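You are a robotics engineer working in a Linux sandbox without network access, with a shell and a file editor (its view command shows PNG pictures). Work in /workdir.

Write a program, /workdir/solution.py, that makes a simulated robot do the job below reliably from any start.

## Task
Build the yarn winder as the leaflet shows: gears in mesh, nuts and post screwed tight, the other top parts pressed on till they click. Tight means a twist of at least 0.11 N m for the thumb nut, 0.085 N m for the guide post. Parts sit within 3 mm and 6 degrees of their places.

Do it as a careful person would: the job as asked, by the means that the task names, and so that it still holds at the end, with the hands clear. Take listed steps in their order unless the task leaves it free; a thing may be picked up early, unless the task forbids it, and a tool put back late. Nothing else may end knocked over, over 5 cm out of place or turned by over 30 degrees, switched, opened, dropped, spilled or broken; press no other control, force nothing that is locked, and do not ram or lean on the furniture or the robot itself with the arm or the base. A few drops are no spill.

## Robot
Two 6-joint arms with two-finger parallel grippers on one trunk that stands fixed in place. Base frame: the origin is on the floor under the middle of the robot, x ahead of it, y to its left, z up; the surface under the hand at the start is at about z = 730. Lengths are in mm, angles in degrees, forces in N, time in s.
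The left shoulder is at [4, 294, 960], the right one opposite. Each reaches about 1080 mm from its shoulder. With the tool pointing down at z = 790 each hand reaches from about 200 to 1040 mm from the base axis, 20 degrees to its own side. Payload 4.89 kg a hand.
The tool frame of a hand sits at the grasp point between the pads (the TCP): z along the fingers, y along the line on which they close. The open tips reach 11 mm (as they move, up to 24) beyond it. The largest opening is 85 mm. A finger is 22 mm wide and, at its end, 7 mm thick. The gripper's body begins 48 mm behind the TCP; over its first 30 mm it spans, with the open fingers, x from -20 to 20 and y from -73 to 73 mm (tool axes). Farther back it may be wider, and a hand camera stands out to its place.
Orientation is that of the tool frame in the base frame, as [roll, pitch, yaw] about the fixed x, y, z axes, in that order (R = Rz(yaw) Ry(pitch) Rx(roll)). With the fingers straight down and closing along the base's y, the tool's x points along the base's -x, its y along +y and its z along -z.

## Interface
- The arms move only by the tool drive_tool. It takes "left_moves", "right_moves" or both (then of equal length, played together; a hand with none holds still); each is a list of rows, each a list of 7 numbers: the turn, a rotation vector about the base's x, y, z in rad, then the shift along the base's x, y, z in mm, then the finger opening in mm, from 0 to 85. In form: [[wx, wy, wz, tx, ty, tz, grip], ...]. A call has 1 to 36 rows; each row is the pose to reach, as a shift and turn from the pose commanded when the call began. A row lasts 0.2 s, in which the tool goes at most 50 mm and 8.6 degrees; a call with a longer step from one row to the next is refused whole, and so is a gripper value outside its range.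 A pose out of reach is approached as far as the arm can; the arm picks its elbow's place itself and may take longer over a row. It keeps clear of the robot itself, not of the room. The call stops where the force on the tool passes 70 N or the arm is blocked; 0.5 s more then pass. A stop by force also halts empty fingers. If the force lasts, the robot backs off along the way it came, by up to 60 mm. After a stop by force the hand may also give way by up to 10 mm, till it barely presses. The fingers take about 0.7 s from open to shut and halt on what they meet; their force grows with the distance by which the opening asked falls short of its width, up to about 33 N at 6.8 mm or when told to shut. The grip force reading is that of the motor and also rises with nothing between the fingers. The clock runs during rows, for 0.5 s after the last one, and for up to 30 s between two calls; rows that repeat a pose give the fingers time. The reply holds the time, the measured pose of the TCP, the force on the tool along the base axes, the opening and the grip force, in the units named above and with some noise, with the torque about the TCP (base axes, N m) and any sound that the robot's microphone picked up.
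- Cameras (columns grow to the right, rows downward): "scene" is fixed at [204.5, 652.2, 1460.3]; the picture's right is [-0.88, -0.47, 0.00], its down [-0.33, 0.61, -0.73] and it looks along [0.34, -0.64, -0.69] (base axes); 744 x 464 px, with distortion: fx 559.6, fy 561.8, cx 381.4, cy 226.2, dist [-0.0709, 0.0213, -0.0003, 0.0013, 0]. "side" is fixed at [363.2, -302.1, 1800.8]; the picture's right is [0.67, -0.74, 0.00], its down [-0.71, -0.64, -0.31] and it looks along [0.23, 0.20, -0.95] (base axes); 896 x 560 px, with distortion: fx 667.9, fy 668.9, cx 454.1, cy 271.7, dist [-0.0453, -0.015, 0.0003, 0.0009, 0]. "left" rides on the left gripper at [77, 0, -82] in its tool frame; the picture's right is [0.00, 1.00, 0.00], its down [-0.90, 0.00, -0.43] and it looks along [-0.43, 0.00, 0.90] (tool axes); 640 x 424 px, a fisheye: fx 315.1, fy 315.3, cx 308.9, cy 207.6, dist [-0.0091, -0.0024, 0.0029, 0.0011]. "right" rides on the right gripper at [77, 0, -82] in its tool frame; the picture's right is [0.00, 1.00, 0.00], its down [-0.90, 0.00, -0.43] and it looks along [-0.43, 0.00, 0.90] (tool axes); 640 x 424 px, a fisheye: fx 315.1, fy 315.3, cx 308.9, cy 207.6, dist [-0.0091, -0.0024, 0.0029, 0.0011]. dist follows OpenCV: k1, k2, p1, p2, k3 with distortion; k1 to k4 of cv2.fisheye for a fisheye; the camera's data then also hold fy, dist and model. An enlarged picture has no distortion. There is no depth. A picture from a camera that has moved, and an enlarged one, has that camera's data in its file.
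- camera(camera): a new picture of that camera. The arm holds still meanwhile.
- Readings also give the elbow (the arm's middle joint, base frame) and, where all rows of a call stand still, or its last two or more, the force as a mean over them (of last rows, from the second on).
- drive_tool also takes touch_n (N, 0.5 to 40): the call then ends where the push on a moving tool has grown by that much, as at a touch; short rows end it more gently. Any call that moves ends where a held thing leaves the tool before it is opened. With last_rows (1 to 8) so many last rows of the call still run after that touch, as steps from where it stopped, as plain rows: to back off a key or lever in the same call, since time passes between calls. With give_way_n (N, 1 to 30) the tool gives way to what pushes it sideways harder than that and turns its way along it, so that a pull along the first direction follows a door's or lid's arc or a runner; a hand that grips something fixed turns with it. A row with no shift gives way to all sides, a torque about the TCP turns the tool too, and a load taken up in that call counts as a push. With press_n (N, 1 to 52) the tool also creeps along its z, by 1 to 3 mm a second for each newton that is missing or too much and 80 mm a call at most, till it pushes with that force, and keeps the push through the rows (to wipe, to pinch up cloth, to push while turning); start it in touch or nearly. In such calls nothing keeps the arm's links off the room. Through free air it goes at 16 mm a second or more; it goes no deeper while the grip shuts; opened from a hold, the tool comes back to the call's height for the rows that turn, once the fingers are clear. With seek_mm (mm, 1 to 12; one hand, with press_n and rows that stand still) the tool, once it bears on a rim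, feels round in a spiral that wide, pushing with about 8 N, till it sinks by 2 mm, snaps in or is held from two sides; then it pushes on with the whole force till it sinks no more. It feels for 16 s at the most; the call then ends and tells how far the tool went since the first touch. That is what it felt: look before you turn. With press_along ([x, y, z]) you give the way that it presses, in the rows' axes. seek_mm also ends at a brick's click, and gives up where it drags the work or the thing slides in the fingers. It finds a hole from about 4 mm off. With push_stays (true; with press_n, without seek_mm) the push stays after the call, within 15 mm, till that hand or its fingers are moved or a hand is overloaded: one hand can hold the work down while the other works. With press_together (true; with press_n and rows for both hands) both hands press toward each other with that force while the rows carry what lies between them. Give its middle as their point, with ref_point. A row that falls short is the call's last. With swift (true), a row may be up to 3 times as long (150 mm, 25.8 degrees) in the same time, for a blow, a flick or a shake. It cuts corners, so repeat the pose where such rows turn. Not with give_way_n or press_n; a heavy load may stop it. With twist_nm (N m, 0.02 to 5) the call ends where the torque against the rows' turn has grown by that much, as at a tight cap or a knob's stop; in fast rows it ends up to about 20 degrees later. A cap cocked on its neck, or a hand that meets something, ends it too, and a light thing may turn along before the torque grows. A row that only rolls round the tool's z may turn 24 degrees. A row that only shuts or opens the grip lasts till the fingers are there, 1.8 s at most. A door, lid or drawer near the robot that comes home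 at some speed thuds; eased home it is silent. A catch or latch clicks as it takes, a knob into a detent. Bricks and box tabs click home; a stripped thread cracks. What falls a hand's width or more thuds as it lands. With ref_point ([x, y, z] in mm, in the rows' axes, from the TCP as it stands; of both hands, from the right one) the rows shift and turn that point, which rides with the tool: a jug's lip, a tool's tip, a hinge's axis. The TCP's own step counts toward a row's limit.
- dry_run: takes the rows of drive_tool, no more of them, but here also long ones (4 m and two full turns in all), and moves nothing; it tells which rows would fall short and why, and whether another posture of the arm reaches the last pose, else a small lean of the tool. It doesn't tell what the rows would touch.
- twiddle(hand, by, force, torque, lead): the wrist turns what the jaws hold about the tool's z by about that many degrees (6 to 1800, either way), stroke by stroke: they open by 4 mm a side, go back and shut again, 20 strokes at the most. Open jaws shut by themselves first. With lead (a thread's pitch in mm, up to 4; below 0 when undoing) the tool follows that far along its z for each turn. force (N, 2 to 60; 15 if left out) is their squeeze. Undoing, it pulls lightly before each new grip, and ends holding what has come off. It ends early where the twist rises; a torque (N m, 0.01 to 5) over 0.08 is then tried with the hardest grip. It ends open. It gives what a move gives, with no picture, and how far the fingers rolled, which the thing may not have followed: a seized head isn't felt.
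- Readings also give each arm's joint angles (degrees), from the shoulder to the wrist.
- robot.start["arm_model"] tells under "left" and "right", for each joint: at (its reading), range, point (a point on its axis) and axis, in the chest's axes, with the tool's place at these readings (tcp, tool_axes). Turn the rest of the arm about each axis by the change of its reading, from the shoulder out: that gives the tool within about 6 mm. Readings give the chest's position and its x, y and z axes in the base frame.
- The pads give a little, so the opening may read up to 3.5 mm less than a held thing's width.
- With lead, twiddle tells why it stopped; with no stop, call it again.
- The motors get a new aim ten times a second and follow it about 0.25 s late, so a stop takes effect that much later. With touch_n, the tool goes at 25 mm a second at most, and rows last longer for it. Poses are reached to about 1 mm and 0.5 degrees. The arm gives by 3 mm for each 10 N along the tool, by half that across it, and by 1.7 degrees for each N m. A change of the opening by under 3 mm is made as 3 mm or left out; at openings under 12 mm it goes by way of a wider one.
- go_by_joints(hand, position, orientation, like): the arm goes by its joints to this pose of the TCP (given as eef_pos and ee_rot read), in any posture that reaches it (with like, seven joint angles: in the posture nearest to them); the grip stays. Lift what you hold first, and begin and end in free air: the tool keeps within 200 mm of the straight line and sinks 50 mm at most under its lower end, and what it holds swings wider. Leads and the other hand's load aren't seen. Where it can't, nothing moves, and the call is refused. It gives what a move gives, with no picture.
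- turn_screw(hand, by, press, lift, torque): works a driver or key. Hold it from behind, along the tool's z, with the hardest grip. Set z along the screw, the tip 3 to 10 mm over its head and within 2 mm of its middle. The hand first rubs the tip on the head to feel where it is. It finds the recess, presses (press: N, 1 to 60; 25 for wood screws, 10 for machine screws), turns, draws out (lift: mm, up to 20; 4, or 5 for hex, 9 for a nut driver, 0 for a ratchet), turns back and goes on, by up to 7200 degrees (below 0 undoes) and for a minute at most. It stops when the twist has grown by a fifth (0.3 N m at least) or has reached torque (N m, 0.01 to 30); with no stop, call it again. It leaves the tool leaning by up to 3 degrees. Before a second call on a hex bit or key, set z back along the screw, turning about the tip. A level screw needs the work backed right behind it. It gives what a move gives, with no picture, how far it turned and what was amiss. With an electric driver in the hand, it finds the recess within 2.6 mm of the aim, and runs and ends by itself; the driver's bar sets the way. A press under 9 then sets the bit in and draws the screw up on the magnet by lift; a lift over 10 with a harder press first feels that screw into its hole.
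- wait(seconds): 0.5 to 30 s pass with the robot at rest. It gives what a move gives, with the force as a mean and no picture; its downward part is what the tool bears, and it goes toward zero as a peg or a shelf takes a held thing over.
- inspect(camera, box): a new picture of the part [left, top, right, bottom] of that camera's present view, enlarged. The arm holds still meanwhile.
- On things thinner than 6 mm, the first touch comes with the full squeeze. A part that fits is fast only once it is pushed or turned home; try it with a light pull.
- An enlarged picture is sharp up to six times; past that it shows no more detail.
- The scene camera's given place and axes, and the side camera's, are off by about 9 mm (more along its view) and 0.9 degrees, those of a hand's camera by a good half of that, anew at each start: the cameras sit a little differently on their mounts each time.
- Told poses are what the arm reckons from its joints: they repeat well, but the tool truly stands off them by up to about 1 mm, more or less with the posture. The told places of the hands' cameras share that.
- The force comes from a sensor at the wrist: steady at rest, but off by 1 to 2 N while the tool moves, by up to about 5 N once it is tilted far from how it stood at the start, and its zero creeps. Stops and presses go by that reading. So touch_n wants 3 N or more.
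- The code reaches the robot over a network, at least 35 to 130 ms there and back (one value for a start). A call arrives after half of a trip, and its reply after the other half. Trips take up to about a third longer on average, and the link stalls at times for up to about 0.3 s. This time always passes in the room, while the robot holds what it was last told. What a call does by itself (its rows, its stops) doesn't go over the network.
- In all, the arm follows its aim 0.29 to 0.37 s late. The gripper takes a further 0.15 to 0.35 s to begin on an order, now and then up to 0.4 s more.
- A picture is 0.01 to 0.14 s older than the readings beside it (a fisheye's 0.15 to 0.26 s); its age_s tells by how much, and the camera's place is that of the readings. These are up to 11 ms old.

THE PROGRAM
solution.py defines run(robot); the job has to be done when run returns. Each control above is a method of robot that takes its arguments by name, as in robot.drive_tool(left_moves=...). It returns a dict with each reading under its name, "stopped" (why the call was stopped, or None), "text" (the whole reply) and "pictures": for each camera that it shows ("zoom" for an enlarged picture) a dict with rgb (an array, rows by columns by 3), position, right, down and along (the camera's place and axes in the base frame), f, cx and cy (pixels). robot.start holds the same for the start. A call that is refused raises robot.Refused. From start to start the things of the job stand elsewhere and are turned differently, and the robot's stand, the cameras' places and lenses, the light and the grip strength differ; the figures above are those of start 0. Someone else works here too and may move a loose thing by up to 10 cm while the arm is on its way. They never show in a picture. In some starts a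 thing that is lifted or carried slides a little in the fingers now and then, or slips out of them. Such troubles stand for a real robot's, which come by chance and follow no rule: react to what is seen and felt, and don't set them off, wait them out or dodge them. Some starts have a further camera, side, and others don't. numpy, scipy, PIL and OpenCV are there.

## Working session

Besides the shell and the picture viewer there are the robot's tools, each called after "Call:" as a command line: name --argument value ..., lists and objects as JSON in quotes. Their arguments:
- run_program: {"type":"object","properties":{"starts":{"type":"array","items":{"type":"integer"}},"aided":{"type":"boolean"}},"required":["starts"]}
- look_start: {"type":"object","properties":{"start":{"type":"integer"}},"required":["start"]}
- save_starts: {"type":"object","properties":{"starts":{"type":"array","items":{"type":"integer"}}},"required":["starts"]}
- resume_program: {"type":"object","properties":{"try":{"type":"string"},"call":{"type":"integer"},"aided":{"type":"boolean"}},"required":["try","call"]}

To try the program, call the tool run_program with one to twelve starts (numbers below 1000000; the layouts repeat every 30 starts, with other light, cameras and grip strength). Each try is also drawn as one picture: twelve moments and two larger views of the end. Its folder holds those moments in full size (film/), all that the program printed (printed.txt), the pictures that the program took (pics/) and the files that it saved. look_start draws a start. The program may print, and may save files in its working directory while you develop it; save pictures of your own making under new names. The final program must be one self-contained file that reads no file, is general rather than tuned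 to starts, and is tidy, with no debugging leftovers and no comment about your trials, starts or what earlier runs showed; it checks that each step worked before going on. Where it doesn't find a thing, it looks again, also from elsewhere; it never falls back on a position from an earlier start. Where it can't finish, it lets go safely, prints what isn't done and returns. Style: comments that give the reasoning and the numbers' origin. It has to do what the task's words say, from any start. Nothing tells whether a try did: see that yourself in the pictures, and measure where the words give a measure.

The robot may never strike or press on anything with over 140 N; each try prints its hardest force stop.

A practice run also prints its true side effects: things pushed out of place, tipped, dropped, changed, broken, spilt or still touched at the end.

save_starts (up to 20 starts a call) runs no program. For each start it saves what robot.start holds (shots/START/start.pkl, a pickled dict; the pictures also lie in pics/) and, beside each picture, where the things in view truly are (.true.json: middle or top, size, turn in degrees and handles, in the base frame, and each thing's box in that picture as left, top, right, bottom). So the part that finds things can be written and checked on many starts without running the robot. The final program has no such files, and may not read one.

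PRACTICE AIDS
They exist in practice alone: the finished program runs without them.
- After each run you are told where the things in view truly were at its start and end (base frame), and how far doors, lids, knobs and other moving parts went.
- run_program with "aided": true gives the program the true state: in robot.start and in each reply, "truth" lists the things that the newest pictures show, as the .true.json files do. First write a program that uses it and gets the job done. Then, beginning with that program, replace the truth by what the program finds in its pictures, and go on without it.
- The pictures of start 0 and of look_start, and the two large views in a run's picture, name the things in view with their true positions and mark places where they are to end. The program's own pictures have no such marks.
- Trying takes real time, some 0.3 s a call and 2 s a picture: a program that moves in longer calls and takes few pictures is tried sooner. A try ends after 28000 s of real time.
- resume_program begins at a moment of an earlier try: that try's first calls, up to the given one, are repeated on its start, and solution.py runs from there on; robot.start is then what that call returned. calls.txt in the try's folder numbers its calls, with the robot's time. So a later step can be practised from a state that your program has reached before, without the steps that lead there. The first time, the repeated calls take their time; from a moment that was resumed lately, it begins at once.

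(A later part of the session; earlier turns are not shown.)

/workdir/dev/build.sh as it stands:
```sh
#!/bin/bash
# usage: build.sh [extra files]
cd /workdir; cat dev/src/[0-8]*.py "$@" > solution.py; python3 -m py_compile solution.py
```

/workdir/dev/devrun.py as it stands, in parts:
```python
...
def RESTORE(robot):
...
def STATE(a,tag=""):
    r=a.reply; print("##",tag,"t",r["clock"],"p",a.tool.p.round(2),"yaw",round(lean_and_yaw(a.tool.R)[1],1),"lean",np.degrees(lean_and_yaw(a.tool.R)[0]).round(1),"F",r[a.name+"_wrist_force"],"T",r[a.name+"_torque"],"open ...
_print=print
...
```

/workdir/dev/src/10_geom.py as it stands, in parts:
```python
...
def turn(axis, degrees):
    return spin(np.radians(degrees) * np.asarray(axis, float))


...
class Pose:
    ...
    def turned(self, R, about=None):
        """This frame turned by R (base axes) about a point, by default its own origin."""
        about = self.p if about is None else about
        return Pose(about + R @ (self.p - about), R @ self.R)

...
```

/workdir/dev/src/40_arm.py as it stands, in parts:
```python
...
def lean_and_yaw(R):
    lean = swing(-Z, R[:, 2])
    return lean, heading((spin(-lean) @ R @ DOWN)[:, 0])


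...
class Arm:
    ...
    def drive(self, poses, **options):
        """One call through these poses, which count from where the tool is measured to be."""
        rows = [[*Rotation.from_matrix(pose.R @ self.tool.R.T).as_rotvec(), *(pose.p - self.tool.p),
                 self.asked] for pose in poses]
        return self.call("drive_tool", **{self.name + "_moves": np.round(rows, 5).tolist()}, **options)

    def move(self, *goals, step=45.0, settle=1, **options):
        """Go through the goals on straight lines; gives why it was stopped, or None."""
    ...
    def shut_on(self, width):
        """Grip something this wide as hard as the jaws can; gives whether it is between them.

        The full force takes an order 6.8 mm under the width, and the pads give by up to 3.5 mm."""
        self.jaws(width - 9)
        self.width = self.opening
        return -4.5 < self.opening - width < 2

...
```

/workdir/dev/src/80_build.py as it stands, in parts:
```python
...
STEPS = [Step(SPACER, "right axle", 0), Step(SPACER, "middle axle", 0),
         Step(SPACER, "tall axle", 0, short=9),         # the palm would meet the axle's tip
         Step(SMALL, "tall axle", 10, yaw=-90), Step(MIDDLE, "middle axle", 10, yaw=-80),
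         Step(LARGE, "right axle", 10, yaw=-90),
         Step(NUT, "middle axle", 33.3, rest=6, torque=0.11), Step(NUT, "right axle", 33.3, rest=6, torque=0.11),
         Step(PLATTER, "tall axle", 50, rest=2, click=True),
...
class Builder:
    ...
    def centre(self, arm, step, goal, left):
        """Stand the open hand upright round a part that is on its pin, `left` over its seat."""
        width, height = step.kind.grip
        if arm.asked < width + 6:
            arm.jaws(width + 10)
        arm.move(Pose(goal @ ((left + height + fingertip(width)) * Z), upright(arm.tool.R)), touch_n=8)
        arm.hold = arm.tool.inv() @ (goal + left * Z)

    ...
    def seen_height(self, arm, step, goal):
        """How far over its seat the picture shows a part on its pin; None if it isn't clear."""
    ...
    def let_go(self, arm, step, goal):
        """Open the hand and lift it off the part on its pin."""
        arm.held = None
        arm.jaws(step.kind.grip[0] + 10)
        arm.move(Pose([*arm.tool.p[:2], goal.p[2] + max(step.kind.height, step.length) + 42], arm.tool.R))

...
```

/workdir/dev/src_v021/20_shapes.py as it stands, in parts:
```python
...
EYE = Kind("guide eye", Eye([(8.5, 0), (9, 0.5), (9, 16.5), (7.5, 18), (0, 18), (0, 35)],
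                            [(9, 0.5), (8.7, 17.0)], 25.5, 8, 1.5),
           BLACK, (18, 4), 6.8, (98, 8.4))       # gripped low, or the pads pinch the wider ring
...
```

```bash
cd /workdir; sed -n 331,640p dev/src/80_build.py; cat dev/devrun.py
```

```text
        arm.move(grasp.hover, grasp.tool + -30 * grasp.tool.axis, settle=0)
        if arm.move(grasp.tool, touch_n=6) and np.linalg.norm(arm.tool.p - grasp.tool.p) > 2.5:
            arm.move(grasp.hover)
            self.lose(thing, "has something in the fingers' way")
        reached = arm.tool
        gripped = arm.shut_on(grasp.width)
        print("grip", round(arm.opening, 1), round(grasp.width, 1), arm.reply[arm.name + "_gripper_force"], (reached.p - grasp.tool.p).round(1), arm.reply[arm.name + "_wrist_force"])  # dev
        if not gripped:
            arm.jaws(grasp.opening)
            arm.move(grasp.hover)
            self.lose(thing, "isn't what the jaws shut on")
        # The pads centre the part between them; else it sits as it lay.
        hold = reached.inv() @ thing.pose
        arm.held, arm.hold = thing, hold + (grasp.hold.p[1] - hold.p[1]) * Y
        if thing.perched:
            arm.move(arm.tool + 60 * Z, touch_n=15)         # off any pin that it has dropped onto
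        else:
            arm.move(arm.tool + 14 * Z)
        self.check_hold(arm)

    def check_hold(self, arm):
        """See how the part sits in the jaws now, as it may have slid or be gone; gives whether it is seen."""
        thing, kind = arm.held, arm.held.kind
        if arm.width - arm.opening > 4:
            thing.pose, arm.held = arm.tool @ arm.hold, None
            self.lose(thing, "slipped from the fingers")
        view = arm.look(arm.tool @ arm.hold @ kind.shape.middle, max(kind.radius, kind.height / 2) + 14)
        pose, support = fit_held(view, kind, view.tool @ arm.hold)
        HOLD(arm, view, pose, support)  # dev
        if support < 0.25:
            return False
        # Across the pads their own centring is surer than the picture.
        arm.hold = view.tool.inv() @ pose
        arm.hold = arm.hold + -(arm.hold @ kind.shape.middle)[1] * Y
        return True

    def set_down(self, arm, goal):
        """Put the held part on the table in this pose."""
        thing = arm.held
        self.go(arm, (goal + 20 * Z) @ arm.hold.inv())
        self.check_hold(arm)
        tool = goal @ arm.hold.inv()
        arm.move(tool + 14 * Z, settle=0)
        arm.move(tool + -10 * Z, step=3, touch_n=3.5)
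        print("set down", (arm.tool.p - tool.p).round(1), arm.reply["stopped"] is not None, arm.reply[arm.name + "_wrist_force"])  # dev
        thing.pose, thing.perched = goal, goal is thing.pose and thing.perched
        self.release(arm)

    def release(self, arm):
        arm.held = None
        arm.jaws(arm.width + 14)
        arm.move(arm.tool + -BACK * arm.tool.axis)

    # -- Putting together -----------------------------------------------------------------------
    def put_on(self, arm, step, goal):
        """Bring the held part over its pin and lower it as far as it goes under a light push."""
        above = goal + (step.length + 8) * Z
        self.go(arm, above @ arm.hold.inv())
        for attempt in range(3):
            if not self.check_hold(arm):
                raise Setback(f"the {step.kind.name} sits askew in the fingers")
            arm.sounds.clear()
            arm.move(above @ arm.hold.inv())
            if self.lower(arm, step, goal, 3 + 2 * attempt):
                return
            arm.move(arm.tool + (step.length + 8 - arm.height_over(goal)) * Z, touch_n=25)
            arm.move(above @ arm.hold.inv())
        raise Setback(f"the {step.kind.name} doesn't go onto its pin")

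    def lower(self, arm, step, goal, seek):
        """Lower the held part along its pin, feeling for the way where it sticks; gives whether it is down."""
        arm.move(arm.tool + (step.short - 3 - arm.height_over(goal)) * Z, step=4, touch_n=6)
        for attempt in range(3):
            left = arm.height_over(goal)
            print("put on", step.name, arm.name, (goal.inv() @ arm.tool @ arm.hold).p.round(2), arm.reply["stopped"], arm.reply[arm.name + "_wrist_force"])  # dev
            if left < step.rest + 1.8 or attempt == 2 or arm.width - arm.opening > 4:
                break
            if isinstance(step.kind.shape, Gear) and left < 12:
                # It stands tooth on tooth: rocked by a third of a tooth each way, it drops in.
                angles = step.kind.period / 3 * np.sin(np.linspace(0, 2 * np.pi, 25))
                arm.drive([arm.tool.turned(turn(Z, a), goal.p) for a in angles], press_n=5, press_along=[0, 0, -1])
            else:
                arm.drive([arm.tool] * 2, press_n=8, press_along=[0, 0, -1], seek_mm=seek)
        return left < step.rest + 1.8 and arm.width - arm.opening < 4

    def centre(self, arm, step, goal, left):
        """Stand the open hand upright round a part that is on its pin, `left` over its seat."""
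        width, height = step.kind.grip
        if arm.asked < width + 6:
            arm.jaws(width + 10)
        arm.move(Pose(goal @ ((left + height + fingertip(width)) * Z), upright(arm.tool.R)), touch_n=8)
        arm.hold = arm.tool.inv() @ (goal + left * Z)

    def screw(self, arm, step, goal):
        """Turn the part down till it is tight; gives whether it is. The hand ends open."""
        left = arm.height_over(goal)
        if angle_between(arm.tool.axis, -Z) > 1.5 or np.linalg.norm((arm.tool.p - goal.p)[:2]) > 1.2:
            self.centre(arm, step, goal, left)
        for _ in range(6):
            # 1.6 times the twist asked for, as the sensor is noisy; the pitch of M6 is 1 mm.
            reply = arm.call("twiddle", hand=arm.name, by=1800, lead=1.0, torque=1.6 * step.torque)
            arm.asked = arm.opening
            print("twiddle", (goal.inv() @ arm.tool @ arm.hold).p.round(2), reply["fingers rolled"], reply["stopped"], np.degrees(lean_and_yaw(arm.tool.R)[0]).round(1))  # dev
            if "torque asked" in (reply["stopped"] or ""):
                return True
            left = max(0.0, left - abs(reply["fingers rolled"]) / 360)
            self.centre(arm, step, goal, left)
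        return False

    def press(self, arm, forces):
        """Press down with these forces in turn until the part clicks; gives whether it has."""
        for force in forces:
            if "snap" not in arm.sounds:
                arm.drive([arm.tool] * 8, press_n=force, press_along=[0, 0, -1])
                print("press", force, arm.tool.p.round(2), arm.reply["stopped"], arm.reply[arm.name + "_wrist_force"])  # dev
        arm.move(arm.tool + 0.3 * max(arm.force[2] - 2, 0) * Z)     # ease off: the arm gives 3 mm per 10 N
        return "snap" in arm.sounds

    def push(self, arm, step, goal):
        """Press on the part's top with the fingertips, which can't slip as the pads do."""
        kind, start = step.kind, arm.tool
        arm.jaws(max(0, 2 * kind.shape.radii[-1] - 14))         # the 7 mm tips end at its rim
        top = Pose(goal @ ((kind.height + fingertip(arm.asked)) * Z), upright(arm.tool.R))
        arm.move(top + 12 * Z)
        arm.move(top + -2 * Z, step=3, touch_n=5)
        clicked = self.press(arm, (20, 27, 34, 40))             # push fits take 30 N at the most
        arm.move(start)
        arm.jaws(kind.grip[0] + 10)
        return clicked

    def seen_height(self, arm, step, goal):
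        """How far over its seat the picture shows a part on its pin; None if it isn't clear."""
        kind = step.kind
        view = arm.look(goal @ kind.shape.middle, max(kind.radius, kind.height / 2) + 16)
        pose, support = fit_mounted(view, kind, goal, min(step.length, 16), self.bench.fixed())
        print("seen", step.name, (goal.inv() @ pose).p.round(2), round(heading((goal.inv() @ pose).R[:, 0]), 1), round(support, 2), TRUTH(kind, pose))  # dev
        DEBUG(view, kind.shape, pose, "seen")  # dev
        return pose.p[2] - goal.p[2] if support > 0.25 else None

    def let_go(self, arm, step, goal):
        """Open the hand and lift it off the part on its pin."""
        arm.held = None
        arm.jaws(step.kind.grip[0] + 10)
        arm.move(Pose([*arm.tool.p[:2], goal.p[2] + max(step.kind.height, step.length) + 42], arm.tool.R))

    def fasten(self, arm, step, goal):
        """Screw or press the part home, let go of it, and see that it is down."""
        thing, kind = arm.held, step.kind
        for _ in range(3):
            # The pads begin to slip along a part at 20 N.
            fast = self.screw(arm, step, goal) if step.torque else not step.click or self.press(arm, (14, 19))
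            if step.pin == "crank pin":
                goal = self.wind_back(arm, goal)
            self.let_go(arm, step, goal)
            if step.click and not fast:
                fast = self.push(arm, step, goal)
            left = self.seen_height(arm, step, goal)
            down = left is None or left < 3
            if not (fast and down):
                self.centre(arm, step, goal, max(step.short, step.rest if left is None else left))
                if not arm.shut_on(kind.grip[0]):
                    self.let_go(arm, step, goal)
                    self.lose(thing, "isn't on its pin")
                arm.held = thing
                if not down:
                    self.lower(arm, step, goal, 2)
                    continue
                self.pull(arm, step)
                self.let_go(arm, step, goal)
            thing.pose, thing.mounted = goal, True
            return
        self.let_go(arm, step, goal)
        thing.pose, thing.mounted = goal, True
        raise Failure(f"the {kind.name} is on its pin, but doesn't go home")

    def pull(self, arm, step):
        """Try with a light pull a part that is down but hasn't been felt to take hold."""
        thing = arm.held
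        if arm.move(arm.tool + (step.length + 8) * Z, step=1.5, touch_n=6):
            print("pull held", arm.reply["stopped"], arm.reply[arm.name + "_wrist_force"])  # dev
            return
        if thing.kind.even:
            # Its ends look alike, but the catch is in one of them: it was on its head.
            thing.pose, arm.hold, thing.tried = flipped(thing.kind, thing.pose), flipped(thing.kind, arm.hold), True
        raise Setback(f"the {thing.kind.name} doesn't take hold on its pin")

    def follow_crank(self, step):
        """The handle's step with the crank pin where it is now: work on the axles turns the gears."""
        gear = next(thing for thing in self.bench.things if thing.kind is LARGE)
        arm = self.viewpoint(gear.middle + 36 * Z, 180)
        view = arm.look(gear.middle, 62)
        gear.pose = refine(view, LARGE.shape, find_crank(view, gear.pose, 3), motions([X, Y], [3 * Z]), 1.0)[0]
        DEBUG(view, LARGE.shape, gear.pose, "crank")  # dev
        step = copy.copy(step)
        step.place = PINS["right axle"] * [1, 1, 0] + arm.base.R.T @ gear.pose.R @ CRANK + step.place[2] * Z
        print("crank", round(heading(gear.pose.R[:, 0]), 1), step.place.round(1), TRUTH(LARGE, gear.pose))  # dev
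        return step

    def wind_back(self, arm, goal):
        """With the handle on its pin, turn the crank outward again; gives the handle's new goal."""
        axle, start = arm.base @ PINS["right axle"], arm.tool
        crank = (start @ arm.hold.p - axle) * [1, 1, 0]
        angle = wrap(heading(arm.base @ PINS["crank pin"] - axle) - heading(crank))
        if abs(angle) > 1.5:
            angles = np.r_[np.linspace(0, angle, 3 + int(abs(angle) / 6))[1:], angle]
            arm.drive([start + (turn(Z, a) @ crank - crank) for a in angles], touch_n=10)
            print("wound", round(angle, 1), arm.reply["stopped"], arm.reply[arm.name + "_wrist_force"])  # dev
        return goal + (arm.tool @ arm.hold.p - goal.p) * [1, 1, 0]

    def screw_in_place(self, thing, step):
        """Tighten a part that has dropped onto its thread, which doesn't let it be lifted off again."""
        thing.pose = self.bench.base @ Pose(step.place + step.rest * Z)
        plan = self.plan_mount(thing, step)
        if plan is None:
            self.lose(thing, "can't be taken where it lies")
        _, arm, grasp, goal = plan
        arm.jaws(grasp.opening)
        self.go(arm, grasp.hover)
        self.centre(arm, step, goal, step.rest)
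        arm.held = thing
        self.fasten(arm, step, goal)

    def mount(self, step):
        """Carry out one step of the leaflet."""
        if step.pin == "crank pin":
            step = self.follow_crank(step)
        if not self.bench.loose(step.kind):
            self.look_for(step.kind, self.bench.base.p)
        if not self.bench.loose(step.kind):
            raise Setback(f"no {step.kind.name} is to be seen")
        thing = min(self.bench.loose(step.kind), key=lambda thing: np.linalg.norm(thing.middle - self.bench.base.p))
        offset = thing.middle - self.bench.base @ (step.place + step.kind.shape.middle)
        if np.linalg.norm(offset[:2]) < 3:
            # It has dropped onto its own pin.
            if step.torque:
                return self.screw_in_place(thing, step)
            if not step.click and offset[2] < 4:
                thing.mounted = True
                return
        for _ in range(5):
            purpose, arm, grasp, goal = self.approach(thing, step)
            self.pick_up(arm, thing, grasp)
            if purpose == "mount":
                self.put_on(arm, step, goal)
                CHECKPOINT(self, "put")  # dev
                return self.fasten(arm, step, goal)
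            self.set_down(arm, goal)
        raise Setback(f"the {step.kind.name} doesn't stay standing")

    # -- Setbacks -------------------------------------------------------------------------------
    def free_hands(self):
        """Put back what a hand still holds where it was taken from."""
        for arm in self.arms:
            if arm.held:
                arm.jaws(arm.asked)
                self.check_hold(arm)
                self.set_down(arm, arm.held.pose)

    def persist(self, action, *arguments):
        """Do something; after a setback free the hands, find what is lost and try again."""
        self.spread = 0.0
        for attempt in range(ATTEMPTS):
            try:
                self.free_hands()
                while self.lost:
                    thing = self.lost.pop()
                    self.look_for(thing.kind, thing.middle)
                return action(*arguments)
            except (Setback, *UNREADABLE) as setback:
                print("SETBACK", setback)  # dev
                if not isinstance(setback, Setback): print("SETBACK", __import__("traceback").format_exc())  # dev
                self.spread, reason = min(80.0, 25.0 * attempt), str(setback)
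        raise Failure(reason)

    def withdraw(self):
        """Leave the hands empty and well clear of the winder."""
        with contextlib.suppress(Setback, *UNREADABLE):
            self.free_hands()
        for arm in self.arms:
            with contextlib.suppress(Setback):
                if arm.held:
                    # With no way back to its place, the part is lowered till something bears it.
                    arm.move(Pose([*arm.tool.p[:2], arm.table], arm.tool.R), step=4, touch_n=4)
                    self.release(arm)
                if self.bench:
                    self.park(arm)


def run(robot):
    builder, left = Builder(robot), list(STEPS)
    try:
        builder.persist(builder.survey)
        CHECKPOINT(builder, "survey")  # dev
        while left:
            builder.persist(builder.mount, left[0])
            CHECKPOINT(builder, left[0].name)  # dev
            left.pop(0)
        print("The yarn winder is built.")
    except Failure as failure:
        print(f"Stopped because {failure}. Not done: {', '.join(step.name for step in left)}.")
    builder.withdraw()
import pickle,time
_n=[0,0]; _truth=[None]
TN={'spacer':'gear spacer','platter':'yarn platter'}
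def TRUTH(kind,pose):
    T=_truth[0]
    if not T: return ''
    T=T['things'] if isinstance(T,dict) else T
    c=pose@(kind.shape.middle+(4*Z if kind is LARGE else 0.5*Z if kind is EYE else 0))
    ts=[t for t in T if t['name']==TN.get(kind.name,kind.name)]
    if not ts: return 'T:none'
    t=min(ts,key=lambda t:np.linalg.norm(t['centre']-c))
    return f"T:{(np.array(t['centre'])-c).round(1)} tilt {t['tilt']}/{angle_between(pose.axis,Z):.0f} yaw {t['yaw']}/{heading(pose.R[:,0]):.0f}"
def HOLD(arm,view,fitted,support):
    pose=view.tool@arm.hold; kind=arm.held.kind
    print("hold",kind.name,round(support,2),((fitted@kind.shape.middle-pose@kind.shape.middle)@arm.tool.R).round(2),np.degrees(Rotation.from_matrix(fitted.R@pose.R.T).as_rotvec()@arm.tool.R).round(1),round(arm.opening,1),TRUTH(kind,fitted),'dbg',_n[0]+1)
    DEBUG(view,kind.shape,fitted)
def DEBUG(view,shape,pose,tag=""):
    im=view.pic['rgb'].copy()
    for u,v in view.contour(shape,pose)[1]: cv2.circle(im,(int(round(u*8)),int(round(v*8))),8,(255,0,255),-1,cv2.LINE_AA,3)
    _n[0]+=1; cv2.imwrite(f"dbg{_n[0]:03d}{tag}.jpg",im[...,::-1])
    pickle.dump((view.pic,view.tool.p,view.tool.R,view.cam.p,view.cam.R,view.opening,pose.p,pose.R),open(f"dbg{_n[0]:03d}{tag}.pkl","wb"))
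def enc(o):
    if isinstance(o,Kind): return ('K',o.name)
    if isinstance(o,(Pose,Thing,Bench)): return ('O',type(o).__name__,{k:enc(v) for k,v in o.__dict__.items()})
    if isinstance(o,list): return [enc(v) for v in o]
    return o
def dec(o):
    if isinstance(o,tuple) and len(o) and isinstance(o[0],str):
        if o[0]=='K': return [k for k in KINDS if k.name==o[1]][0]
        if o[0]=='O':
            c=globals()[o[1]]; x=c.__new__(c); x.__dict__.update({k:dec(v) for k,v in o[2].items()}); return x
    if isinstance(o,list): return [dec(v) for v in o]
    return o
def CHECKPOINT(b,tag):
    arms=[{k:(b.bench.things.index(v) if k=='held' and v else enc(v)) for k,v in a.__dict__.items() if k not in('robot','reply')} for a in b.arms]
    pickle.dump((enc(b.bench),arms),open(f"ck{_n[1]}.pkl","wb")); print("== checkpoint",tag,"call",_n[1],"cpu",round(time.process_time()),flush=True)
def RESTORE(robot):
    b=Builder(Counted(robot)); _n[1]=CALL
    R=b.arms[0].robot; R.start={'pictures':{n:R.camera(camera=n)['pictures'][n] for n in('left','right')}}
    bench,arms=pickle.loads(CK); b.bench=dec(bench)
    if isinstance(b.bench.pins,dict): b.bench.pins=list(b.bench.pins.values())
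    for a,d in zip(b.arms,arms):
        for k,v in d.items():
            if k not in('tool','opening'): setattr(a,k,b.bench.things[v] if k=='held' and v is not None else dec(v))
    return b
def GO_ON(b,last=None):
    for step in STEPS[sum(t.mounted for t in b.bench.things):last]:
        b.persist(b.mount,step); CHECKPOINT(b,step.name)
    b.withdraw()
class Counted:
    def __init__(s,r): s._r=r
    def __getattr__(s,k):
        f=getattr(s._r,k)
        if k in('start','Refused'): return f
        def g(**a):
            _n[1]+=1; r=f(**a)
            if r.get('truth') and k in('camera','inspect'): _truth[0]=r['truth']
            if r.get('heard'): print('   [',_n[1],'heard',r['heard'],']')
            if r.get('stopped') and k=='drive_tool' and not('touch_n' in a or 'press_n' in a) or 'left the tool' in (r.get('stopped') or ''): print('   [',_n[1],'stopped',r['stopped'],r['left_eef_pos'],r['right_eef_pos'],']')
            return r
        return g
def SHOW(r,tag=""):
    print("##",tag,r["text"].replace("\n"," | ")[:900])
def STATE(a,tag=""):
    r=a.reply; print("##",tag,"t",r["clock"],"p",a.tool.p.round(2),"yaw",round(lean_and_yaw(a.tool.R)[1],1),"lean",np.degrees(lean_and_yaw(a.tool.R)[0]).round(1),"F",r[a.name+"_wrist_force"],"T",r[a.name+"_torque"],"open",a.opening,r[a.name+"_gripper_force"],"stop",r["stopped"])
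_print=print
def print(*a,**k):
    with open('log.txt','a') as f: _print(*a,file=f)
    if a and isinstance(a[0],str) and a[0].startswith(('The yarn','Stopped','SETBACK')): _print(*[str(x)[:90] for x in a])
def PERCHED(b,arm,views,kind,score,pose):
    _n[0]+=1
    T=_truth[0]; T=T['things'] if isinstance(T,dict) else T
    pickle.dump((kind.name,[(v.pic,v.tool.p,v.tool.R,v.opening) for v in views],(arm.mount.p,arm.mount.R),(arm.base.p,arm.base.R),b.bench.fixed(),T),open(f"perch{_n[0]:03d}.pkl","wb"))
    print("perched",kind.name,_n[0],len(views),round(score,2),(arm.base.inv()@pose@kind.shape.middle).round(1),TRUTH(kind,pose))
_run=run
def run(robot): _run(Counted(robot))
_drive=Arm.drive
def drive(self,poses,**o):
    before=self.tool
    try: r=_drive(self,poses,**o)
    except Setback as e:
        print("REFUSED",self.name,before.p.round(),poses[0].p.round(),round(np.degrees(np.linalg.norm(Rotation.from_matrix(poses[0].R@before.R.T).as_rotvec())),1),len(poses)); raise
    d=np.linalg.norm(self.tool.p-poses[-1].p); a=np.degrees(np.linalg.norm(Rotation.from_matrix(poses[-1].R@self.tool.R.T).as_rotvec()))
    if not r['stopped'] and 'press_n' not in o and (d>4 or a>2):
        print("SHORT",_n[1],self.name,round(d),round(a,1),'from',before.p.round(),'at',self.tool.p.round(),'to',poses[-1].p.round(),'lean',np.degrees(lean_and_yaw(poses[-1].R)[0]).round(),'yaw',round(lean_and_yaw(poses[-1].R)[1]),r[self.name+'_joint angles'],r[self.name+'_elbow'],'|',r['text'][:400].split('clock')[0])
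    return r
Arm.drive=drive
```

```bash
cd /workdir; grep -n -A22 "put on guide eye" runs/028_start37/log.txt | cut -c1-200 | head -40; echo; grep -h "seen guide eye" runs/028*/log.txt runs/022*/log.txt | cut -c1-160
```

```text
248:put on guide eye on the front stud right [0.17 0.01 0.09] stopped in row 7 (right hand): the force on the tool changed by as much as was asked; the commanded pose now lies on the row's line, as fa
249-== checkpoint put call 377 cpu 43
250-press 14 [589.9   1.5 846.7] None [-3.7, -2.6, 12.5]
251-press 19 [590.3   2.3 844.2] None [-4.3, -2.7, 16.5]
252-SHORT 380 right 4 0.1 from [590.   2. 844.] at [590.   2. 844.] to [590.   2. 849.] lean [-0. -0.  0.] yaw 30 [27.3, 34.7, 0.0, 90.0, 124.8, 90.4, -2.5] [272.0, -302.9, 1309.0] | 
253-   [ 386 heard snap ]
254-press 20 [590.1   2.4 878.3] None [-4.7, -3.7, 20.8]
255-SHORT 387 right 5 0.1 from [590.   2. 878.] at [590.   2. 878.] to [590.   2. 884.] lean [ 0. -0.  0.] yaw 30 [27.1, 32.2, 0.0, 88.4, 120.7, 89.9, -2.7] [258.0, -310.8, 1320.1] | 
256-seen guide eye on the front stud [-0.03 -0.03 -1.54] 4.4 0.66 T:[0.2 0.5 1.7] tilt 0/0 yaw 94.0/-86
257-== checkpoint guide eye on the front stud call 390 cpu 43
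258-locate winding cone left [423.4 235.9 751.9] 0.58 T:[0.6 0.1 0.1] tilt 94/94 yaw -169.0/11
259-plan stand right (180, 58, 0, False, False) 57 [454.  53. 729.]
260-locate winding cone right [423.7 235.  750.9] 0.49 T:[0.3 1.  1.1] tilt 94/94 yaw -169.0/11
261-grip 42.0 42.7 32.8 [-0.7 -0.4 -0.5] [-0.9, 0.7, 0.8]
262-   same 0.5 slid 0.49 [ 1.2 -0.2 -0.8] 0.02
263-   same 0.5 slid 0.41 [5.2 0.1 6.1] 0.01
264-hold winding cone 0.5 [ 1.15 -0.17 -0.75] [0.  0.4 0. ] 42.0 T:[1.5 1.8 1.8] tilt 94/93 yaw -178.0/10 dbg 48
265-   same 0.18 slid 0.49 [-0.1 -0.4 -0.1] 0.0
266-   same 0.49 slid 0.38 [-5.5 -0.1  2.2] 0.08
267-hold winding cone 0.49 [-0.1  -0.4  -0.08] [-0.  -8.5 -0. ] 42.0 T:[ 0.1  0.7 -1.6] tilt 9/8 yaw 21.0/-160 dbg 49
268-set down [-0.5  0.1  2.7] True [0.1, 0.0, 1.7]
269-locate winding cone right [453.5  53.1 774. ] 0.51 T:[0.5 0.9 1. ] tilt 0/0 yaw 21.0/0
270-plan mount right (30, 0, 0, False, False) 53 [619. -87. 803.]

seen guide eye on the front stud [-0.14 -0.   -0.93] -1.0 0.57 T:[-0.5  0.8  0.6] tilt 0/0 yaw -90.0/89
seen guide eye on the front stud [ 0.17 -0.15 -2.06] 1.5 0.37 T:[-0.3  0.3  1.4] tilt 0/0 yaw -90.0/91
seen guide eye on the front stud [-0.21 -0.25 -0.43] -1.0 0.5 T:[-0.3  0.3 -0.5] tilt 0/0 yaw 89.0/-91
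seen guide eye on the front stud [-0.03 -0.03 -1.54] 4.4 0.66 T:[0.2 0.5 1.7] tilt 0/0 yaw 94.0/-86
seen guide eye on the front stud [ 0.12 -0.11 -0.88] 0.3 0.67 T:[-0.  -0.6 -0.5] tilt 0/0 yaw -90.0/90
seen guide eye on the front stud [ 0.09  0.04 -1.29] 0.8 0.69 T:[-0.5  1.   0.9] tilt 0/0 yaw 91.0/-89
seen guide eye on the front stud [ 0.08  0.03 -1.18] 0.1 0.65 T:[-0.3 -0.2  0.1] tilt 0/0 yaw 90.0/-90
seen guide eye on the front stud [ 0.08 -0.1  -0.43] -0.0 0.68 T:[ 0.1 -0.4 -0.2] tilt 0/0 yaw -90.0/90
seen guide eye on the front stud [ 0.17  0.05 -0.99] -0.6 0.6 T:[ 0.6 -1.1 -1.4] tilt 0/0 yaw 89.0/89
seen guide eye on the front stud [-0.2  -0.12 -0.84] -0.4 0.61 T:[-0.2  0.1 -0.5] tilt 0/0 yaw 90.0/-90
seen guide eye on the front stud [-0.12 -0.07 -1.06] -0.2 0.63 T:[ 0.2 -0.5 -0.9] tilt 0/0 yaw 90.0/-90
seen guide eye on the front stud [ 0.07  0.01 -1.64] 3.5 0.37 T:[ 0.6 -0.8  1.4] tilt 0/0 yaw 90.0/-86
seen guide eye on the front stud [ 0.01 -0.02 -1.75] -0.1 0.6 T:[-0.1 -0.1  1.3] tilt 0/0 yaw -90.0/-90
seen guide eye on the front stud [ 0.23  0.09 -0.92] -0.2 0.58 T:[-0.1  0.5  0.3] tilt 0/0 yaw 89.0/-90
seen guide eye on the front stud [ 0.02  0.03 -1.8 ] -2.1 0.69 T:[0.5 0.5 1.5] tilt 0/0 yaw -92.0/88
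seen guide eye on the front stud [-0.07  0.09 -0.85] -0.1 0.64 T:[-0.1  0.3  0.1] tilt 0/0 yaw -90.0/90
seen guide eye on the front stud [-0.09 -0.05 -1.04] -2.2 0.64 T:[-0.1  0.   0.8] tilt 0/0 yaw 88.0/-92
seen guide eye on the front stud [-0.39  0.09 -0.33] 1.9 0.59 T:[ 0.9 -0.4 -0. ] tilt 0/0 yaw -88.0/92
seen guide eye on the front stud [ 0.17  0.08 -0.39] 1.1 0.44 T:[ 0.4  0.3 -0.4] tilt 0/0 yaw 90.0/-89
```

```bash
cd /workdir; sed -n 225,249p runs/028_start37/log.txt | cut -c1-200; echo; for f in runs/028*/log.txt runs/022*/log.txt runs/021*/log.txt; do grep -B3 "put on guide eye" $f | grep "^hold" | tail -1 | cut -c1-130;  grep -h "seen guide eye" $f | cut -c1-130; done
```

```text
hold guide eye 0.69 [-0.08 -0.14  0.09] [ 1.2 -0.1 -0.3] 17.6 T:[0.6 1.3 0.8] tilt 98/98 yaw 67.0/-114 dbg 42
set down [-0.  -0.5  1.9] True [-0.8, 0.2, 3.6]
locate guide eye right [453.3 -66.9 737.2] 0.56 T:[0.3 0.5 0.9] tilt 98/98 yaw 93.0/-82
plan stand left (180, 58, 0, False, False) 32 [ 455. -107.  730.]
locate guide eye left [454.4 -65.4 738. ] 0.58 T:[-0.8 -0.9  0. ] tilt 98/98 yaw 93.0/-83
grip 17.6 18.0 31.4 [-0.1  0.2  0.1] [0.3, 0.1, 2.0]
   same 0.68 slid 0.54 [-2.6  0.4  4.8] 0.08
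   same 0.68 slid 0.43 [-0.9  0.2  8.1] 0.11
hold guide eye 0.68 [ 1.23 -0.05 -0.87] [ 0.7  0.  -0.4] 17.6 T:[-0.5 -1.1 -0.1] tilt 98/98 yaw 92.0/-86 dbg 43
   same 0.61 slid 0.61 [-0.1  0.2  0. ] 0.0
   same 0.61 slid 0.49 [-3.8  0.   5.4] 0.1
hold guide eye 0.61 [-0.13  0.16  0.03] [ 0.4  0.  -0.2] 17.6 T:[ 0.8 -0.2 -1.3] tilt 0/0 yaw 61.0/-120 dbg 44
set down [-0.3 -0.9  5.8] True [0.5, -0.6, 3.2]
locate guide eye right [ 453.7 -107.5  746.3] 0.57 T:[1.3 0.5 1.2] tilt 0/0 yaw 61.0/60
plan mount right (120, 0, 0, False, False) 32 [590.   1. 820.]
locate guide eye right [ 454.  -107.7  746.3] 0.52 T:[1.  0.7 1.2] tilt 0/0 yaw 61.0/61
grip 17.9 18 28.0 [-0.3 -0.  -0.7] [-0.8, 0.3, 0.8]
   same 0.59 slid 0.59 [ 0.4 -0.3  0. ] 0.0
   same 0.59 slid 0.31 [-3.2 -0.3  6.1] 0.1
hold guide eye 0.59 [ 0.39 -0.25  0.05] [-0.  -0.3 -0.1] 17.9 T:[1.5 1.1 1. ] tilt 1/0 yaw 61.0/-119 dbg 45
   same 0.62 slid 0.61 [-0.1 -0.3  0. ] 0.0
   same 0.62 slid 0.33 [-5.4 -2.3  6. ] 0.12
hold guide eye 0.62 [-0.07 -0.31  0.03] [-0.  -0.2 -0.1] 17.9 T:[1.4 1.  2. ] tilt 1/0 yaw 90.0/-90 dbg 46
put on guide eye on the front stud right [0.17 0.01 0.09] stopped in row 7 (right hand): the force on the tool changed by as much as was asked; the commanded pose now lies on the row's line, as far al
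== checkpoint put call 377 cpu 43

hold guide eye 0.66 [-0.    0.18  0.02] [ 0.  -0.1  0.4] 18.0 T:[-0.6  1.   0.4] tilt 0/0 yaw -91.0/89 dbg 59
seen guide eye on the front stud [-0.14 -0.   -0.93] -1.0 0.57 T:[-0.5  0.8  0.6] tilt 0/0 yaw -90.0/89
hold guide eye 0.65 [-0.05  0.25  0.09] [-0.  -0.1  0.8] 17.6 T:[ 0.3 -0.5  0.6] tilt 1/0 yaw -90.0/89 dbg 50
seen guide eye on the front stud [ 0.17 -0.15 -2.06] 1.5 0.37 T:[-0.3  0.3  1.4] tilt 0/0 yaw -90.0/91
hold guide eye 0.68 [-0.04 -0.32  0.05] [ 0.  -0.   0.1] 17.6 T:[-0.  -0.1  0. ] tilt 0/0 yaw 89.0/-91 dbg 57
seen guide eye on the front stud [-0.21 -0.25 -0.43] -1.0 0.5 T:[-0.3  0.3 -0.5] tilt 0/0 yaw 89.0/-91
hold guide eye 0.62 [-0.07 -0.31  0.03] [-0.  -0.2 -0.1] 17.9 T:[1.4 1.  2. ] tilt 1/0 yaw 90.0/-90 dbg 46
seen guide eye on the front stud [-0.03 -0.03 -1.54] 4.4 0.66 T:[0.2 0.5 1.7] tilt 0/0 yaw 94.0/-86
hold guide eye 0.7 [-0.05  0.07  0.08] [ 0.  -0.1 -0.1] 17.6 T:[-0.3 -0.8 -0.2] tilt 0/0 yaw -90.0/90 dbg 59
seen guide eye on the front stud [ 0.12 -0.11 -0.88] 0.3 0.67 T:[-0.  -0.6 -0.5] tilt 0/0 yaw -90.0/90
hold guide eye 0.66 [-0.04 -0.36  0.12] [-0.  -0.2  0.1] 18.0 T:[-0.4  0.9  1. ] tilt 0/0 yaw 90.0/-90 dbg 60
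seen guide eye on the front stud [ 0.09  0.04 -1.29] 0.8 0.69 T:[-0.5  1.   0.9] tilt 0/0 yaw 91.0/-89
hold guide eye 0.68 [-0.06 -0.    0.05] [-0.   0.  -0.2] 18.0 T:[ 0.5 -0.1  0.4] tilt 1/0 yaw 90.0/-90 dbg 57
seen guide eye on the front stud [ 0.08  0.03 -1.18] 0.1 0.65 T:[-0.3 -0.2  0.1] tilt 0/0 yaw 90.0/-90
hold guide eye 0.75 [0.   0.25 0.07] [-0. -0. -0.] 17.6 T:[-0.4 -0.7  1.2] tilt 0/0 yaw -90.0/90 dbg 48
seen guide eye on the front stud [ 0.08 -0.1  -0.43] -0.0 0.68 T:[ 0.1 -0.4 -0.2] tilt 0/0 yaw -90.0/90
hold guide eye 0.64 [-0.13  0.51  0.12] [0.  0.  0.1] 17.5 T:[ 0.3 -1.9 -1. ] tilt 0/0 yaw 89.0/90 dbg 67
seen guide eye on the front stud [ 0.17  0.05 -0.99] -0.6 0.6 T:[ 0.6 -1.1 -1.4] tilt 0/0 yaw 89.0/89
hold guide eye 0.6 [-0.08  0.46  0.09] [ 0.  -0.1 -0.4] 17.8 T:[ 0.6  0.  -0.5] tilt 0/0 yaw 90.0/-90 dbg 55
seen guide eye on the front stud [-0.2  -0.12 -0.84] -0.4 0.61 T:[-0.2  0.1 -0.5] tilt 0/0 yaw 90.0/-90
hold guide eye 0.64 [-0.06  0.62  0.07] [-0.  -0.1 -0.6] 18.1 T:[ 0.5 -0.7 -1.4] tilt 1/0 yaw 90.0/-89 dbg 57
seen guide eye on the front stud [-0.12 -0.07 -1.06] -0.2 0.63 T:[ 0.2 -0.5 -0.9] tilt 0/0 yaw 90.0/-90
hold guide eye 0.63 [-0.04 -0.29  0.01] [ 0.   0.  -0.3] 17.9 T:[0.4 0.2 0.8] tilt 1/0 yaw 90.0/-90 dbg 55
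seen guide eye on the front stud [ 0.07  0.01 -1.64] 3.5 0.37 T:[ 0.6 -0.8  1.4] tilt 0/0 yaw 90.0/-86
hold guide eye 0.64 [-0.06  0.03  0.04] [ 0.   0.  -0.1] 17.6 T:[0.8 0.5 0.4] tilt 1/0 yaw -90.0/-90 dbg 53
seen guide eye on the front stud [ 0.01 -0.02 -1.75] -0.1 0.6 T:[-0.1 -0.1  1.3] tilt 0/0 yaw -90.0/-90
hold guide eye 0.66 [ 0.04 -0.11  0.08] [ 0.  -0.2 -0.1] 18.0 T:[-0.2  0.4  0.8] tilt 0/0 yaw 89.0/-90 dbg 55
seen guide eye on the front stud [ 0.23  0.09 -0.92] -0.2 0.58 T:[-0.1  0.5  0.3] tilt 0/0 yaw 89.0/-90
hold guide eye 0.77 [-0.03  0.25  0.04] [-0.  -0.1  0. ] 17.6 T:[0.5 0.7 1.1] tilt 0/0 yaw -91.0/90 dbg 46
seen guide eye on the front stud [ 0.02  0.03 -1.8 ] -2.1 0.69 T:[0.5 0.5 1.5] tilt 0/0 yaw -92.0/88
hold guide eye 0.68 [-0.05 -0.15  0.1 ] [-0.  -0.1  0.7] 17.7 T:[0.2 0.2 0.2] tilt 0/0 yaw -90.0/89 dbg 59
seen guide eye on the front stud [-0.07  0.09 -0.85] -0.1 0.64 T:[-0.1  0.3  0.1] tilt 0/0 yaw -90.0/90
hold guide eye 0.72 [-0.05  0.02  0.08] [ 0.  -0.2  0.1] 17.5 T:[0.3 0.1 1. ] tilt 1/0 yaw 89.0/-90 dbg 57
seen guide eye on the front stud [-0.09 -0.05 -1.04] -2.2 0.64 T:[-0.1  0.   0.8] tilt 0/0 yaw 88.0/-92
hold guide eye 0.62 [-0.04 -0.21  0.09] [-0.  -0.1  0.1] 17.6 T:[ 1.4 -0.7  0.5] tilt 0/0 yaw -90.0/90 dbg 50
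seen guide eye on the front stud [-0.39  0.09 -0.33] 1.9 0.59 T:[ 0.9 -0.4 -0. ] tilt 0/0 yaw -88.0/92
hold guide eye 0.62 [ 0.01 -0.38 -0.  ] [ 0.  -0.1  0. ] 18.1 T:[-0.3 -0.1  0.2] tilt 1/0 yaw 89.0/-90 dbg 57
seen guide eye on the front stud [ 0.17  0.08 -0.39] 1.1 0.44 T:[ 0.4  0.3 -0.4] tilt 0/0 yaw 90.0/-89
hold guide eye 0.66 [-0.06  0.69  0.08] [ 0.  -0.1 -0.2] 17.9 T:[ 1.2 -0.6  0.2] tilt 0/0 yaw 90.0/-90 dbg 61
seen guide eye on the front stud [-0.29 -0.18 -0.51] -1.0 0.46 T:[ 0.3 -0.8 -0.1] tilt 0/0 yaw 90.0/-91
hold guide eye 0.78 [-0.06  0.25  0.1 ] [-0.   0.   2.9] 17.5 T:[1.1 0.1 0.7] tilt 1/0 yaw -94.0/87 dbg 61
seen guide eye on the front stud [ 0.15  0.2  -2.13] -3.5 0.65 T:[ 0.3 -0.6  1.9] tilt 0/0 yaw -93.0/86
hold guide eye 0.6 [-0.   -0.24  0.13] [-0.  -0.2  0.3] 17.9 T:[0.5 0.5 0.5] tilt 1/0 yaw 90.0/-90 dbg 61
seen guide eye on the front stud [ 0.07  0.05 -1.42] -0.3 0.66 T:[-0.2 -0.1  0.3] tilt 0/0 yaw 89.0/-90
hold guide eye 0.61 [-0.06 -0.22  0.08] [-0.  -0.   0.1] 17.9 T:[-0.1  0.3  0. ] tilt 0/0 yaw -90.0/89 dbg 52
seen guide eye on the front stud [-0.04  0.02 -0.06] -5.6 0.23 T:[-0.4 -0.5 -1.2] tilt 0/0 yaw -90.0/84
hold guide eye 0.75 [-0.07  0.06  0.07] [ 0.   0.  -0.1] 17.6 T:[-0.1 -0.4  0.4] tilt 1/0 yaw -90.0/90 dbg 61
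seen guide eye on the front stud [ 0.01 -0.02 -0.94] -0.3 0.68 T:[-0.5  0.3  0.1] tilt 0/0 yaw -90.0/90
hold guide eye 0.7 [ 0.07  0.24 -0.01] [0.  0.3 0.1] 17.9 T:[-1.  -0.9  1.8] tilt 0/0 yaw 90.0/-90 dbg 85
seen guide eye on the front stud [ 0.24  0.14 -1.54] 0.5 0.51 T:[-0.2 -0.3  0.7] tilt 0/0 yaw 90.0/-89
hold guide eye 0.7 [-0.09 -0.52  0.06] [-0.  -0.1 -0.1] 17.6 T:[ 0.9  0.5 -0.1] tilt 1/0 yaw -89.0/90 dbg 44
seen guide eye on the front stud [-0.16  0.17 -1.32] 3.1 0.57 T:[0.3 0.4 0.3] tilt 0/0 yaw -88.0/93
```

```bash
cd /workdir; cat dev/resume.sh; echo ----; cat dev/r2.py; ls runs/028_start37 | grep ck; tail -3 runs/028_start37/printed.txt | cut -c1-300; sed -n 376,392p runs/028_start37/calls.txt | cut -c1-160
```

```text
#!/bin/bash
# usage: resume.sh RUN CALL script  : embeds the checkpoint
cd /workdir
python3 - "$@" <<'EOP'
import sys,base64
d=open(f"/workdir/runs/{sys.argv[1]}/ck{sys.argv[2]}.pkl","rb").read()
open("/tmp/ck.py","w").write(f"import base64,io\nCK=base64.b64decode({base64.b64encode(d)!r})\nCALL={sys.argv[2]}\n")
EOP
dev/build.sh dev/devrun.py /tmp/ck.py "$3"
----
def run(robot): GO_ON(RESTORE(robot))
ck111.pkl
ck114.pkl
ck129.pkl
ck132.pkl
ck147.pkl
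ck150.pkl
ck165.pkl
ck173.pkl
ck189.pkl
ck197.pkl
ck212.pkl
ck226.pkl
ck241.pkl
ck249.pkl
ck284.pkl
ck290.pkl
ck319.pkl
ck325.pkl
ck377.pkl
ck390.pkl
ck424.pkl
ck437.pkl
ck47.pkl
ck489.pkl
ck496.pkl
ck60.pkl
ck63.pkl
ck75.pkl
ck78.pkl
ck93.pkl
ck96.pkl
The yarn winder is built.
376 1133.9 s drive_tool
377 1136.0 s drive_tool
378 1138.2 s drive_tool
379 1140.5 s drive_tool
380 1141.6 s drive_tool
381 1143.3 s drive_tool
382 1144.7 s drive_tool
383 1146.2 s drive_tool
384 1147.3 s drive_tool
385 1149.2 s drive_tool
386 1151.5 s drive_tool
387 1152.6 s drive_tool
388 1153.7 s drive_tool
389 1155.2 s drive_tool
390 1155.3 s inspect
391 1158.8 s drive_tool
392 1161.1 s drive_tool
```

```bash
cd /workdir; cat > dev/r_eye.py <<'EOF'
def run(robot):
    b=RESTORE(robot); arm=b.arms[1]; step=STEPS[12]
    thing=[t for t in b.bench.things if t.kind is EYE][0]; goal=thing.pose; thing.mounted=False
    b.seen_height(arm,step,goal)
    for ang in (-4.4, 10, -10):
        b.centre(arm,step,goal,0)
        _print("shut",arm.shut_on(18)); STATE(arm,'shut')
        start=arm.tool
        r=arm.drive([start.turned(turn(Z,a),goal.p) for a in np.r_[np.linspace(0,ang,5)[1:],ang]],twist_nm=0.08)
        STATE(arm,'turned'); _print(ang, r['stopped'], r[arm.name+'_torque'], round(lean_and_yaw(arm.tool.R)[1]-lean_and_yaw(start.R)[1],1), r.get('heard'))
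        b.let_go(arm,step,goal)
        b.seen_height(arm,step,goal)
    b.centre(arm,step,goal,0); arm.shut_on(18)
    _print('pull',arm.move(arm.tool+10*Z,step=1.5,touch_n=6))
    b.let_go(arm,step,goal)
    b.seen_height(arm,step,goal)
EOF
dev/resume.sh 028_start37 390 dev/r_eye.py
```

```text
(no output)
```

Call:
resume_program --try "028_start37" --call 390 --aided true

```text
start 37: the program ran to its end; ended at 1190 s after 27 calls; force stops 0; side effects: none; picture: runs/029_start37/film.png
truly, at the start (base frame, mm): gear spacer middle [570.0, -319.0, 735.0], turned 38.0 degrees; gear spacer middle [527.0, -182.0, 735.0], turned 154.0 degrees; gear spacer middle [549.0, -475.0, 735.0], turned -138.0 degrees; large gear middle [736.0, -220.0, 745.0], turned 165.0 degrees; middle gear middle [422.0, -480.0, 741.0], turned -1.0 degrees; small gear middle [743.0, -394.0, 755.0], turned -44.0 degrees; thumb nut middle [690.0, 205.0, 736.0], turned -15.0 degrees; thumb nut middle [374.0, 57.0, 736.0], turned -129.0 degrees; thumb nut middle [491.0, 0.0, 736.0], turned 133.0 degrees; crank handle middle [398.0, -329.0, 741.0], turned 71.0 degrees; yarn platter middle [682.0, 117.0, 738.0], turned 15.0 degrees; winding cone middle [424.0, 236.0, 752.0], turned -169.0 degrees; tension spool middle [870.0, -418.0, 741.0], turned -86.0 degrees; guide post middle [466.0, 109.0, 740.0], turned -41.0 degrees; guide eye middle [768.0, -17.0, 738.0], turned 73.0 degrees
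truly, at the end (base frame, mm): gear spacer middle [620.0, -133.0, 755.0], turned 38.0 degrees; gear spacer middle [620.0, -205.0, 755.0], turned 109.0 degrees; large gear middle [620.0, -205.0, 775.0], turned -90.0 degrees; middle gear middle [620.0, -132.0, 771.0], turned 60.0 degrees; small gear middle [620.0, -87.0, 785.0], turned -29.0 degrees; thumb nut middle [620.0, -87.0, 824.0], turned -7.0 degrees; thumb nut middle [620.0, -205.0, 790.0], turned -159.0 degrees; thumb nut middle [620.0, -132.0, 790.0], turned 136.0 degrees; crank handle middle [398.0, -329.0, 741.0], turned 71.0 degrees; yarn platter middle [620.0, -87.0, 808.0], turned 15.0 degrees; winding cone middle [424.0, 236.0, 752.0], turned -169.0 degrees; tension spool middle [655.0, 2.0, 765.0], turned -77.0 degrees; guide post middle [590.0, 2.0, 791.0], turned 38.0 degrees; guide eye middle [590.0, 2.0, 838.0], turned 98.0 degrees; yarn winder leaflet middle [914.0, -120.0, 863.0], turned -90.0 degrees; braiding bobbin middle [555.0, 367.0, 748.0], turned -90.0 degrees
shut True
-4.4 stopped in row 3 (right hand): the torque grew by the amount asked; the commanded pose is now the measured one [0.11, -0.06, -0.17] -1.2 None
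shut True
10 stopped in row 2 (right hand): the torque grew by the amount asked; the commanded pose is now the measured one [0.01, -0.19, 0.04] 0.4 None
shut True
-10 stopped in row 3 (right hand): the torque grew by the amount asked; the commanded pose is now the measured one [0.07, -0.17, -0.15] -2.6 None
pull stopped in row 4 (right hand): the force on the tool changed by as much as was asked; the commanded pose now lies on the row's line, as far along as the tool got
```

```bash
cd /workdir; cut -c1-220 runs/029_start37/log.txt
```

```text
seen guide eye on the front stud [ 0.04  0.01 -1.69] 4.5 0.67 T:[0.2 0.6 1.9] tilt 0/0 yaw 94.0/-86
## shut t 1159.8 p [589.8   1.5 847.7] yaw 29.8 lean [ 0.  -0.1  0. ] F [0.1, -1.3, 1.4] T [-0.01, -0.12, -0.01] open 17.6 26.0 stop None
   [ 396 stopped stopped in row 3 (right hand): the torque grew by the amount asked; the commanded pose is now the measured one [379.5, 399.6, 1080.6] [589.9, 1.5, 847.7] ]
## turned t 1160.9 p [589.9   1.5 847.7] yaw 28.6 lean [ 0.  -0.1  0. ] F [-0.1, -1.0, 1.1] T [0.11, -0.06, -0.17] open 17.6 25.2 stop stopped in row 3 (right hand): the torque grew by the amount asked; the commanded pos
seen guide eye on the front stud [ 0.12  0.07 -1.55] 5.0 0.63 T:[0.1 0.7 1.7] tilt 0/0 yaw 95.0/-85
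## shut t 1168.5 p [590.    1.6 847.2] yaw 28.9 lean [ 0.  -0.1  0. ] F [-0.7, -1.7, 1.8] T [0.16, -0.17, -0.02] open 17.6 26.9 stop None
   [ 402 stopped stopped in row 2 (right hand): the torque grew by the amount asked; the commanded pose is now the measured one [379.5, 399.6, 1080.6] [590.1, 1.6, 847.2] ]
## turned t 1169.4 p [590.1   1.6 847.2] yaw 29.3 lean [ 0.  -0.1  0. ] F [-1.2, -0.4, 1.6] T [0.01, -0.19, 0.04] open 17.6 27.2 stop stopped in row 2 (right hand): the torque grew by the amount asked; the commanded pose
seen guide eye on the front stud [ 0.12  0.06 -1.96] 7.2 0.63 T:[0.1 0.7 2.1] tilt 0/0 yaw 97.0/-83
## shut t 1177.1 p [589.8   1.5 848. ] yaw 29.3 lean [ 0.  -0.1  0. ] F [-0.2, -1.4, 2.0] T [0.09, -0.07, -0.04] open 17.6 26.9 stop None
   [ 408 stopped stopped in row 3 (right hand): the torque grew by the amount asked; the commanded pose is now the measured one [379.5, 399.6, 1080.6] [589.8, 1.5, 848.0] ]
## turned t 1178.2 p [589.8   1.5 848. ] yaw 26.7 lean [ 0.  -0.1  0. ] F [-1.0, -0.6, 1.5] T [0.07, -0.17, -0.15] open 17.6 27.1 stop stopped in row 3 (right hand): the torque grew by the amount asked; the commanded pos
seen guide eye on the front stud [-0.03 -0.02 -1.27] 7.9 0.6 T:[0.2 0.5 1.4] tilt 0/0 yaw 98.0/-82
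seen guide eye on the front stud [ 0.1   0.05 -1.8 ] 8.0 0.59 T:[0.1 0.6 2. ] tilt 0/0 yaw 98.0/-82
```

```bash
cd /workdir; ls runs/028_start37 | grep -v "^ck\|^dbg"; for d in runs/028*; do echo $d $(grep -h "seen guide post" $d/log.txt | sed 's/.*tilt/tilt/' | tail -1); done; grep -h "twiddle" runs/028_start37/log.txt | cut -c1-250
```

```text
calls.txt
film
film.png
log.txt
pics
printed.txt
solution.py
runs/028_start33 tilt 0/0 yaw -66.0/120
runs/028_start34 tilt 0/0 yaw 40.0/-135
runs/028_start36 tilt 0/0 yaw 44.0/-150
runs/028_start37 tilt 0/0 yaw 35.0/-150
runs/028_start38 tilt 0/0 yaw 20.0/-165
runs/028_start43 tilt 0/0 yaw -63.0/120
runs/028_start44 tilt 0/0 yaw -54.0/120
runs/028_start46 tilt 0/0 yaw 55.0/-135
runs/028_start47 tilt 0/0 yaw -66.0/120
runs/028_start48 tilt 0/0 yaw -11.0/165
runs/028_start71 tilt 0/0 yaw 56.0/-120
runs/028_start78 tilt 0/0 yaw -9.0/165
twiddle [-0.09 -0.25  4.16] 1100.0 None [-0.8  0.1  0. ]
twiddle [ 0.17 -0.4   1.11] 900.0 None [-0.7 -0.2  0. ]
twiddle [ 0.66  0.05 -0.3 ] 128.0 the twist at the wrist rose to the torque asked for [ 0.5 -0.1  0. ]
twiddle [-0.06  0.    4.73] 1030.0 None [ 0.5  0.5 -0. ]
twiddle [-0.74 -0.46 -0.03] 900.0 None [-0.   0.5  0. ]
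twiddle [-0.51 -0.15 -0.63] 201.0 the twist at the wrist rose to the torque asked for [-0.3 -0.3  0. ]
twiddle [ 0.19 -0.1   3.54] 1050.0 None [-0.2 -0.3  0. ]
twiddle [-0.05 -0.22  1.43] 900.0 None [-0.5 -0.2  0. ]
twiddle [0.22 0.22 0.13] 215.0 the twist at the wrist rose to the torque asked for [ 0.3 -0.1  0. ]
twiddle [-0.39 -0.29  1.4 ] 1040.0 None [-0. -0.  0.]
twiddle [0.82 0.62 0.62] 28.0 the twist at the wrist rose to the torque asked for [-0.5  0.2  0. ]
```

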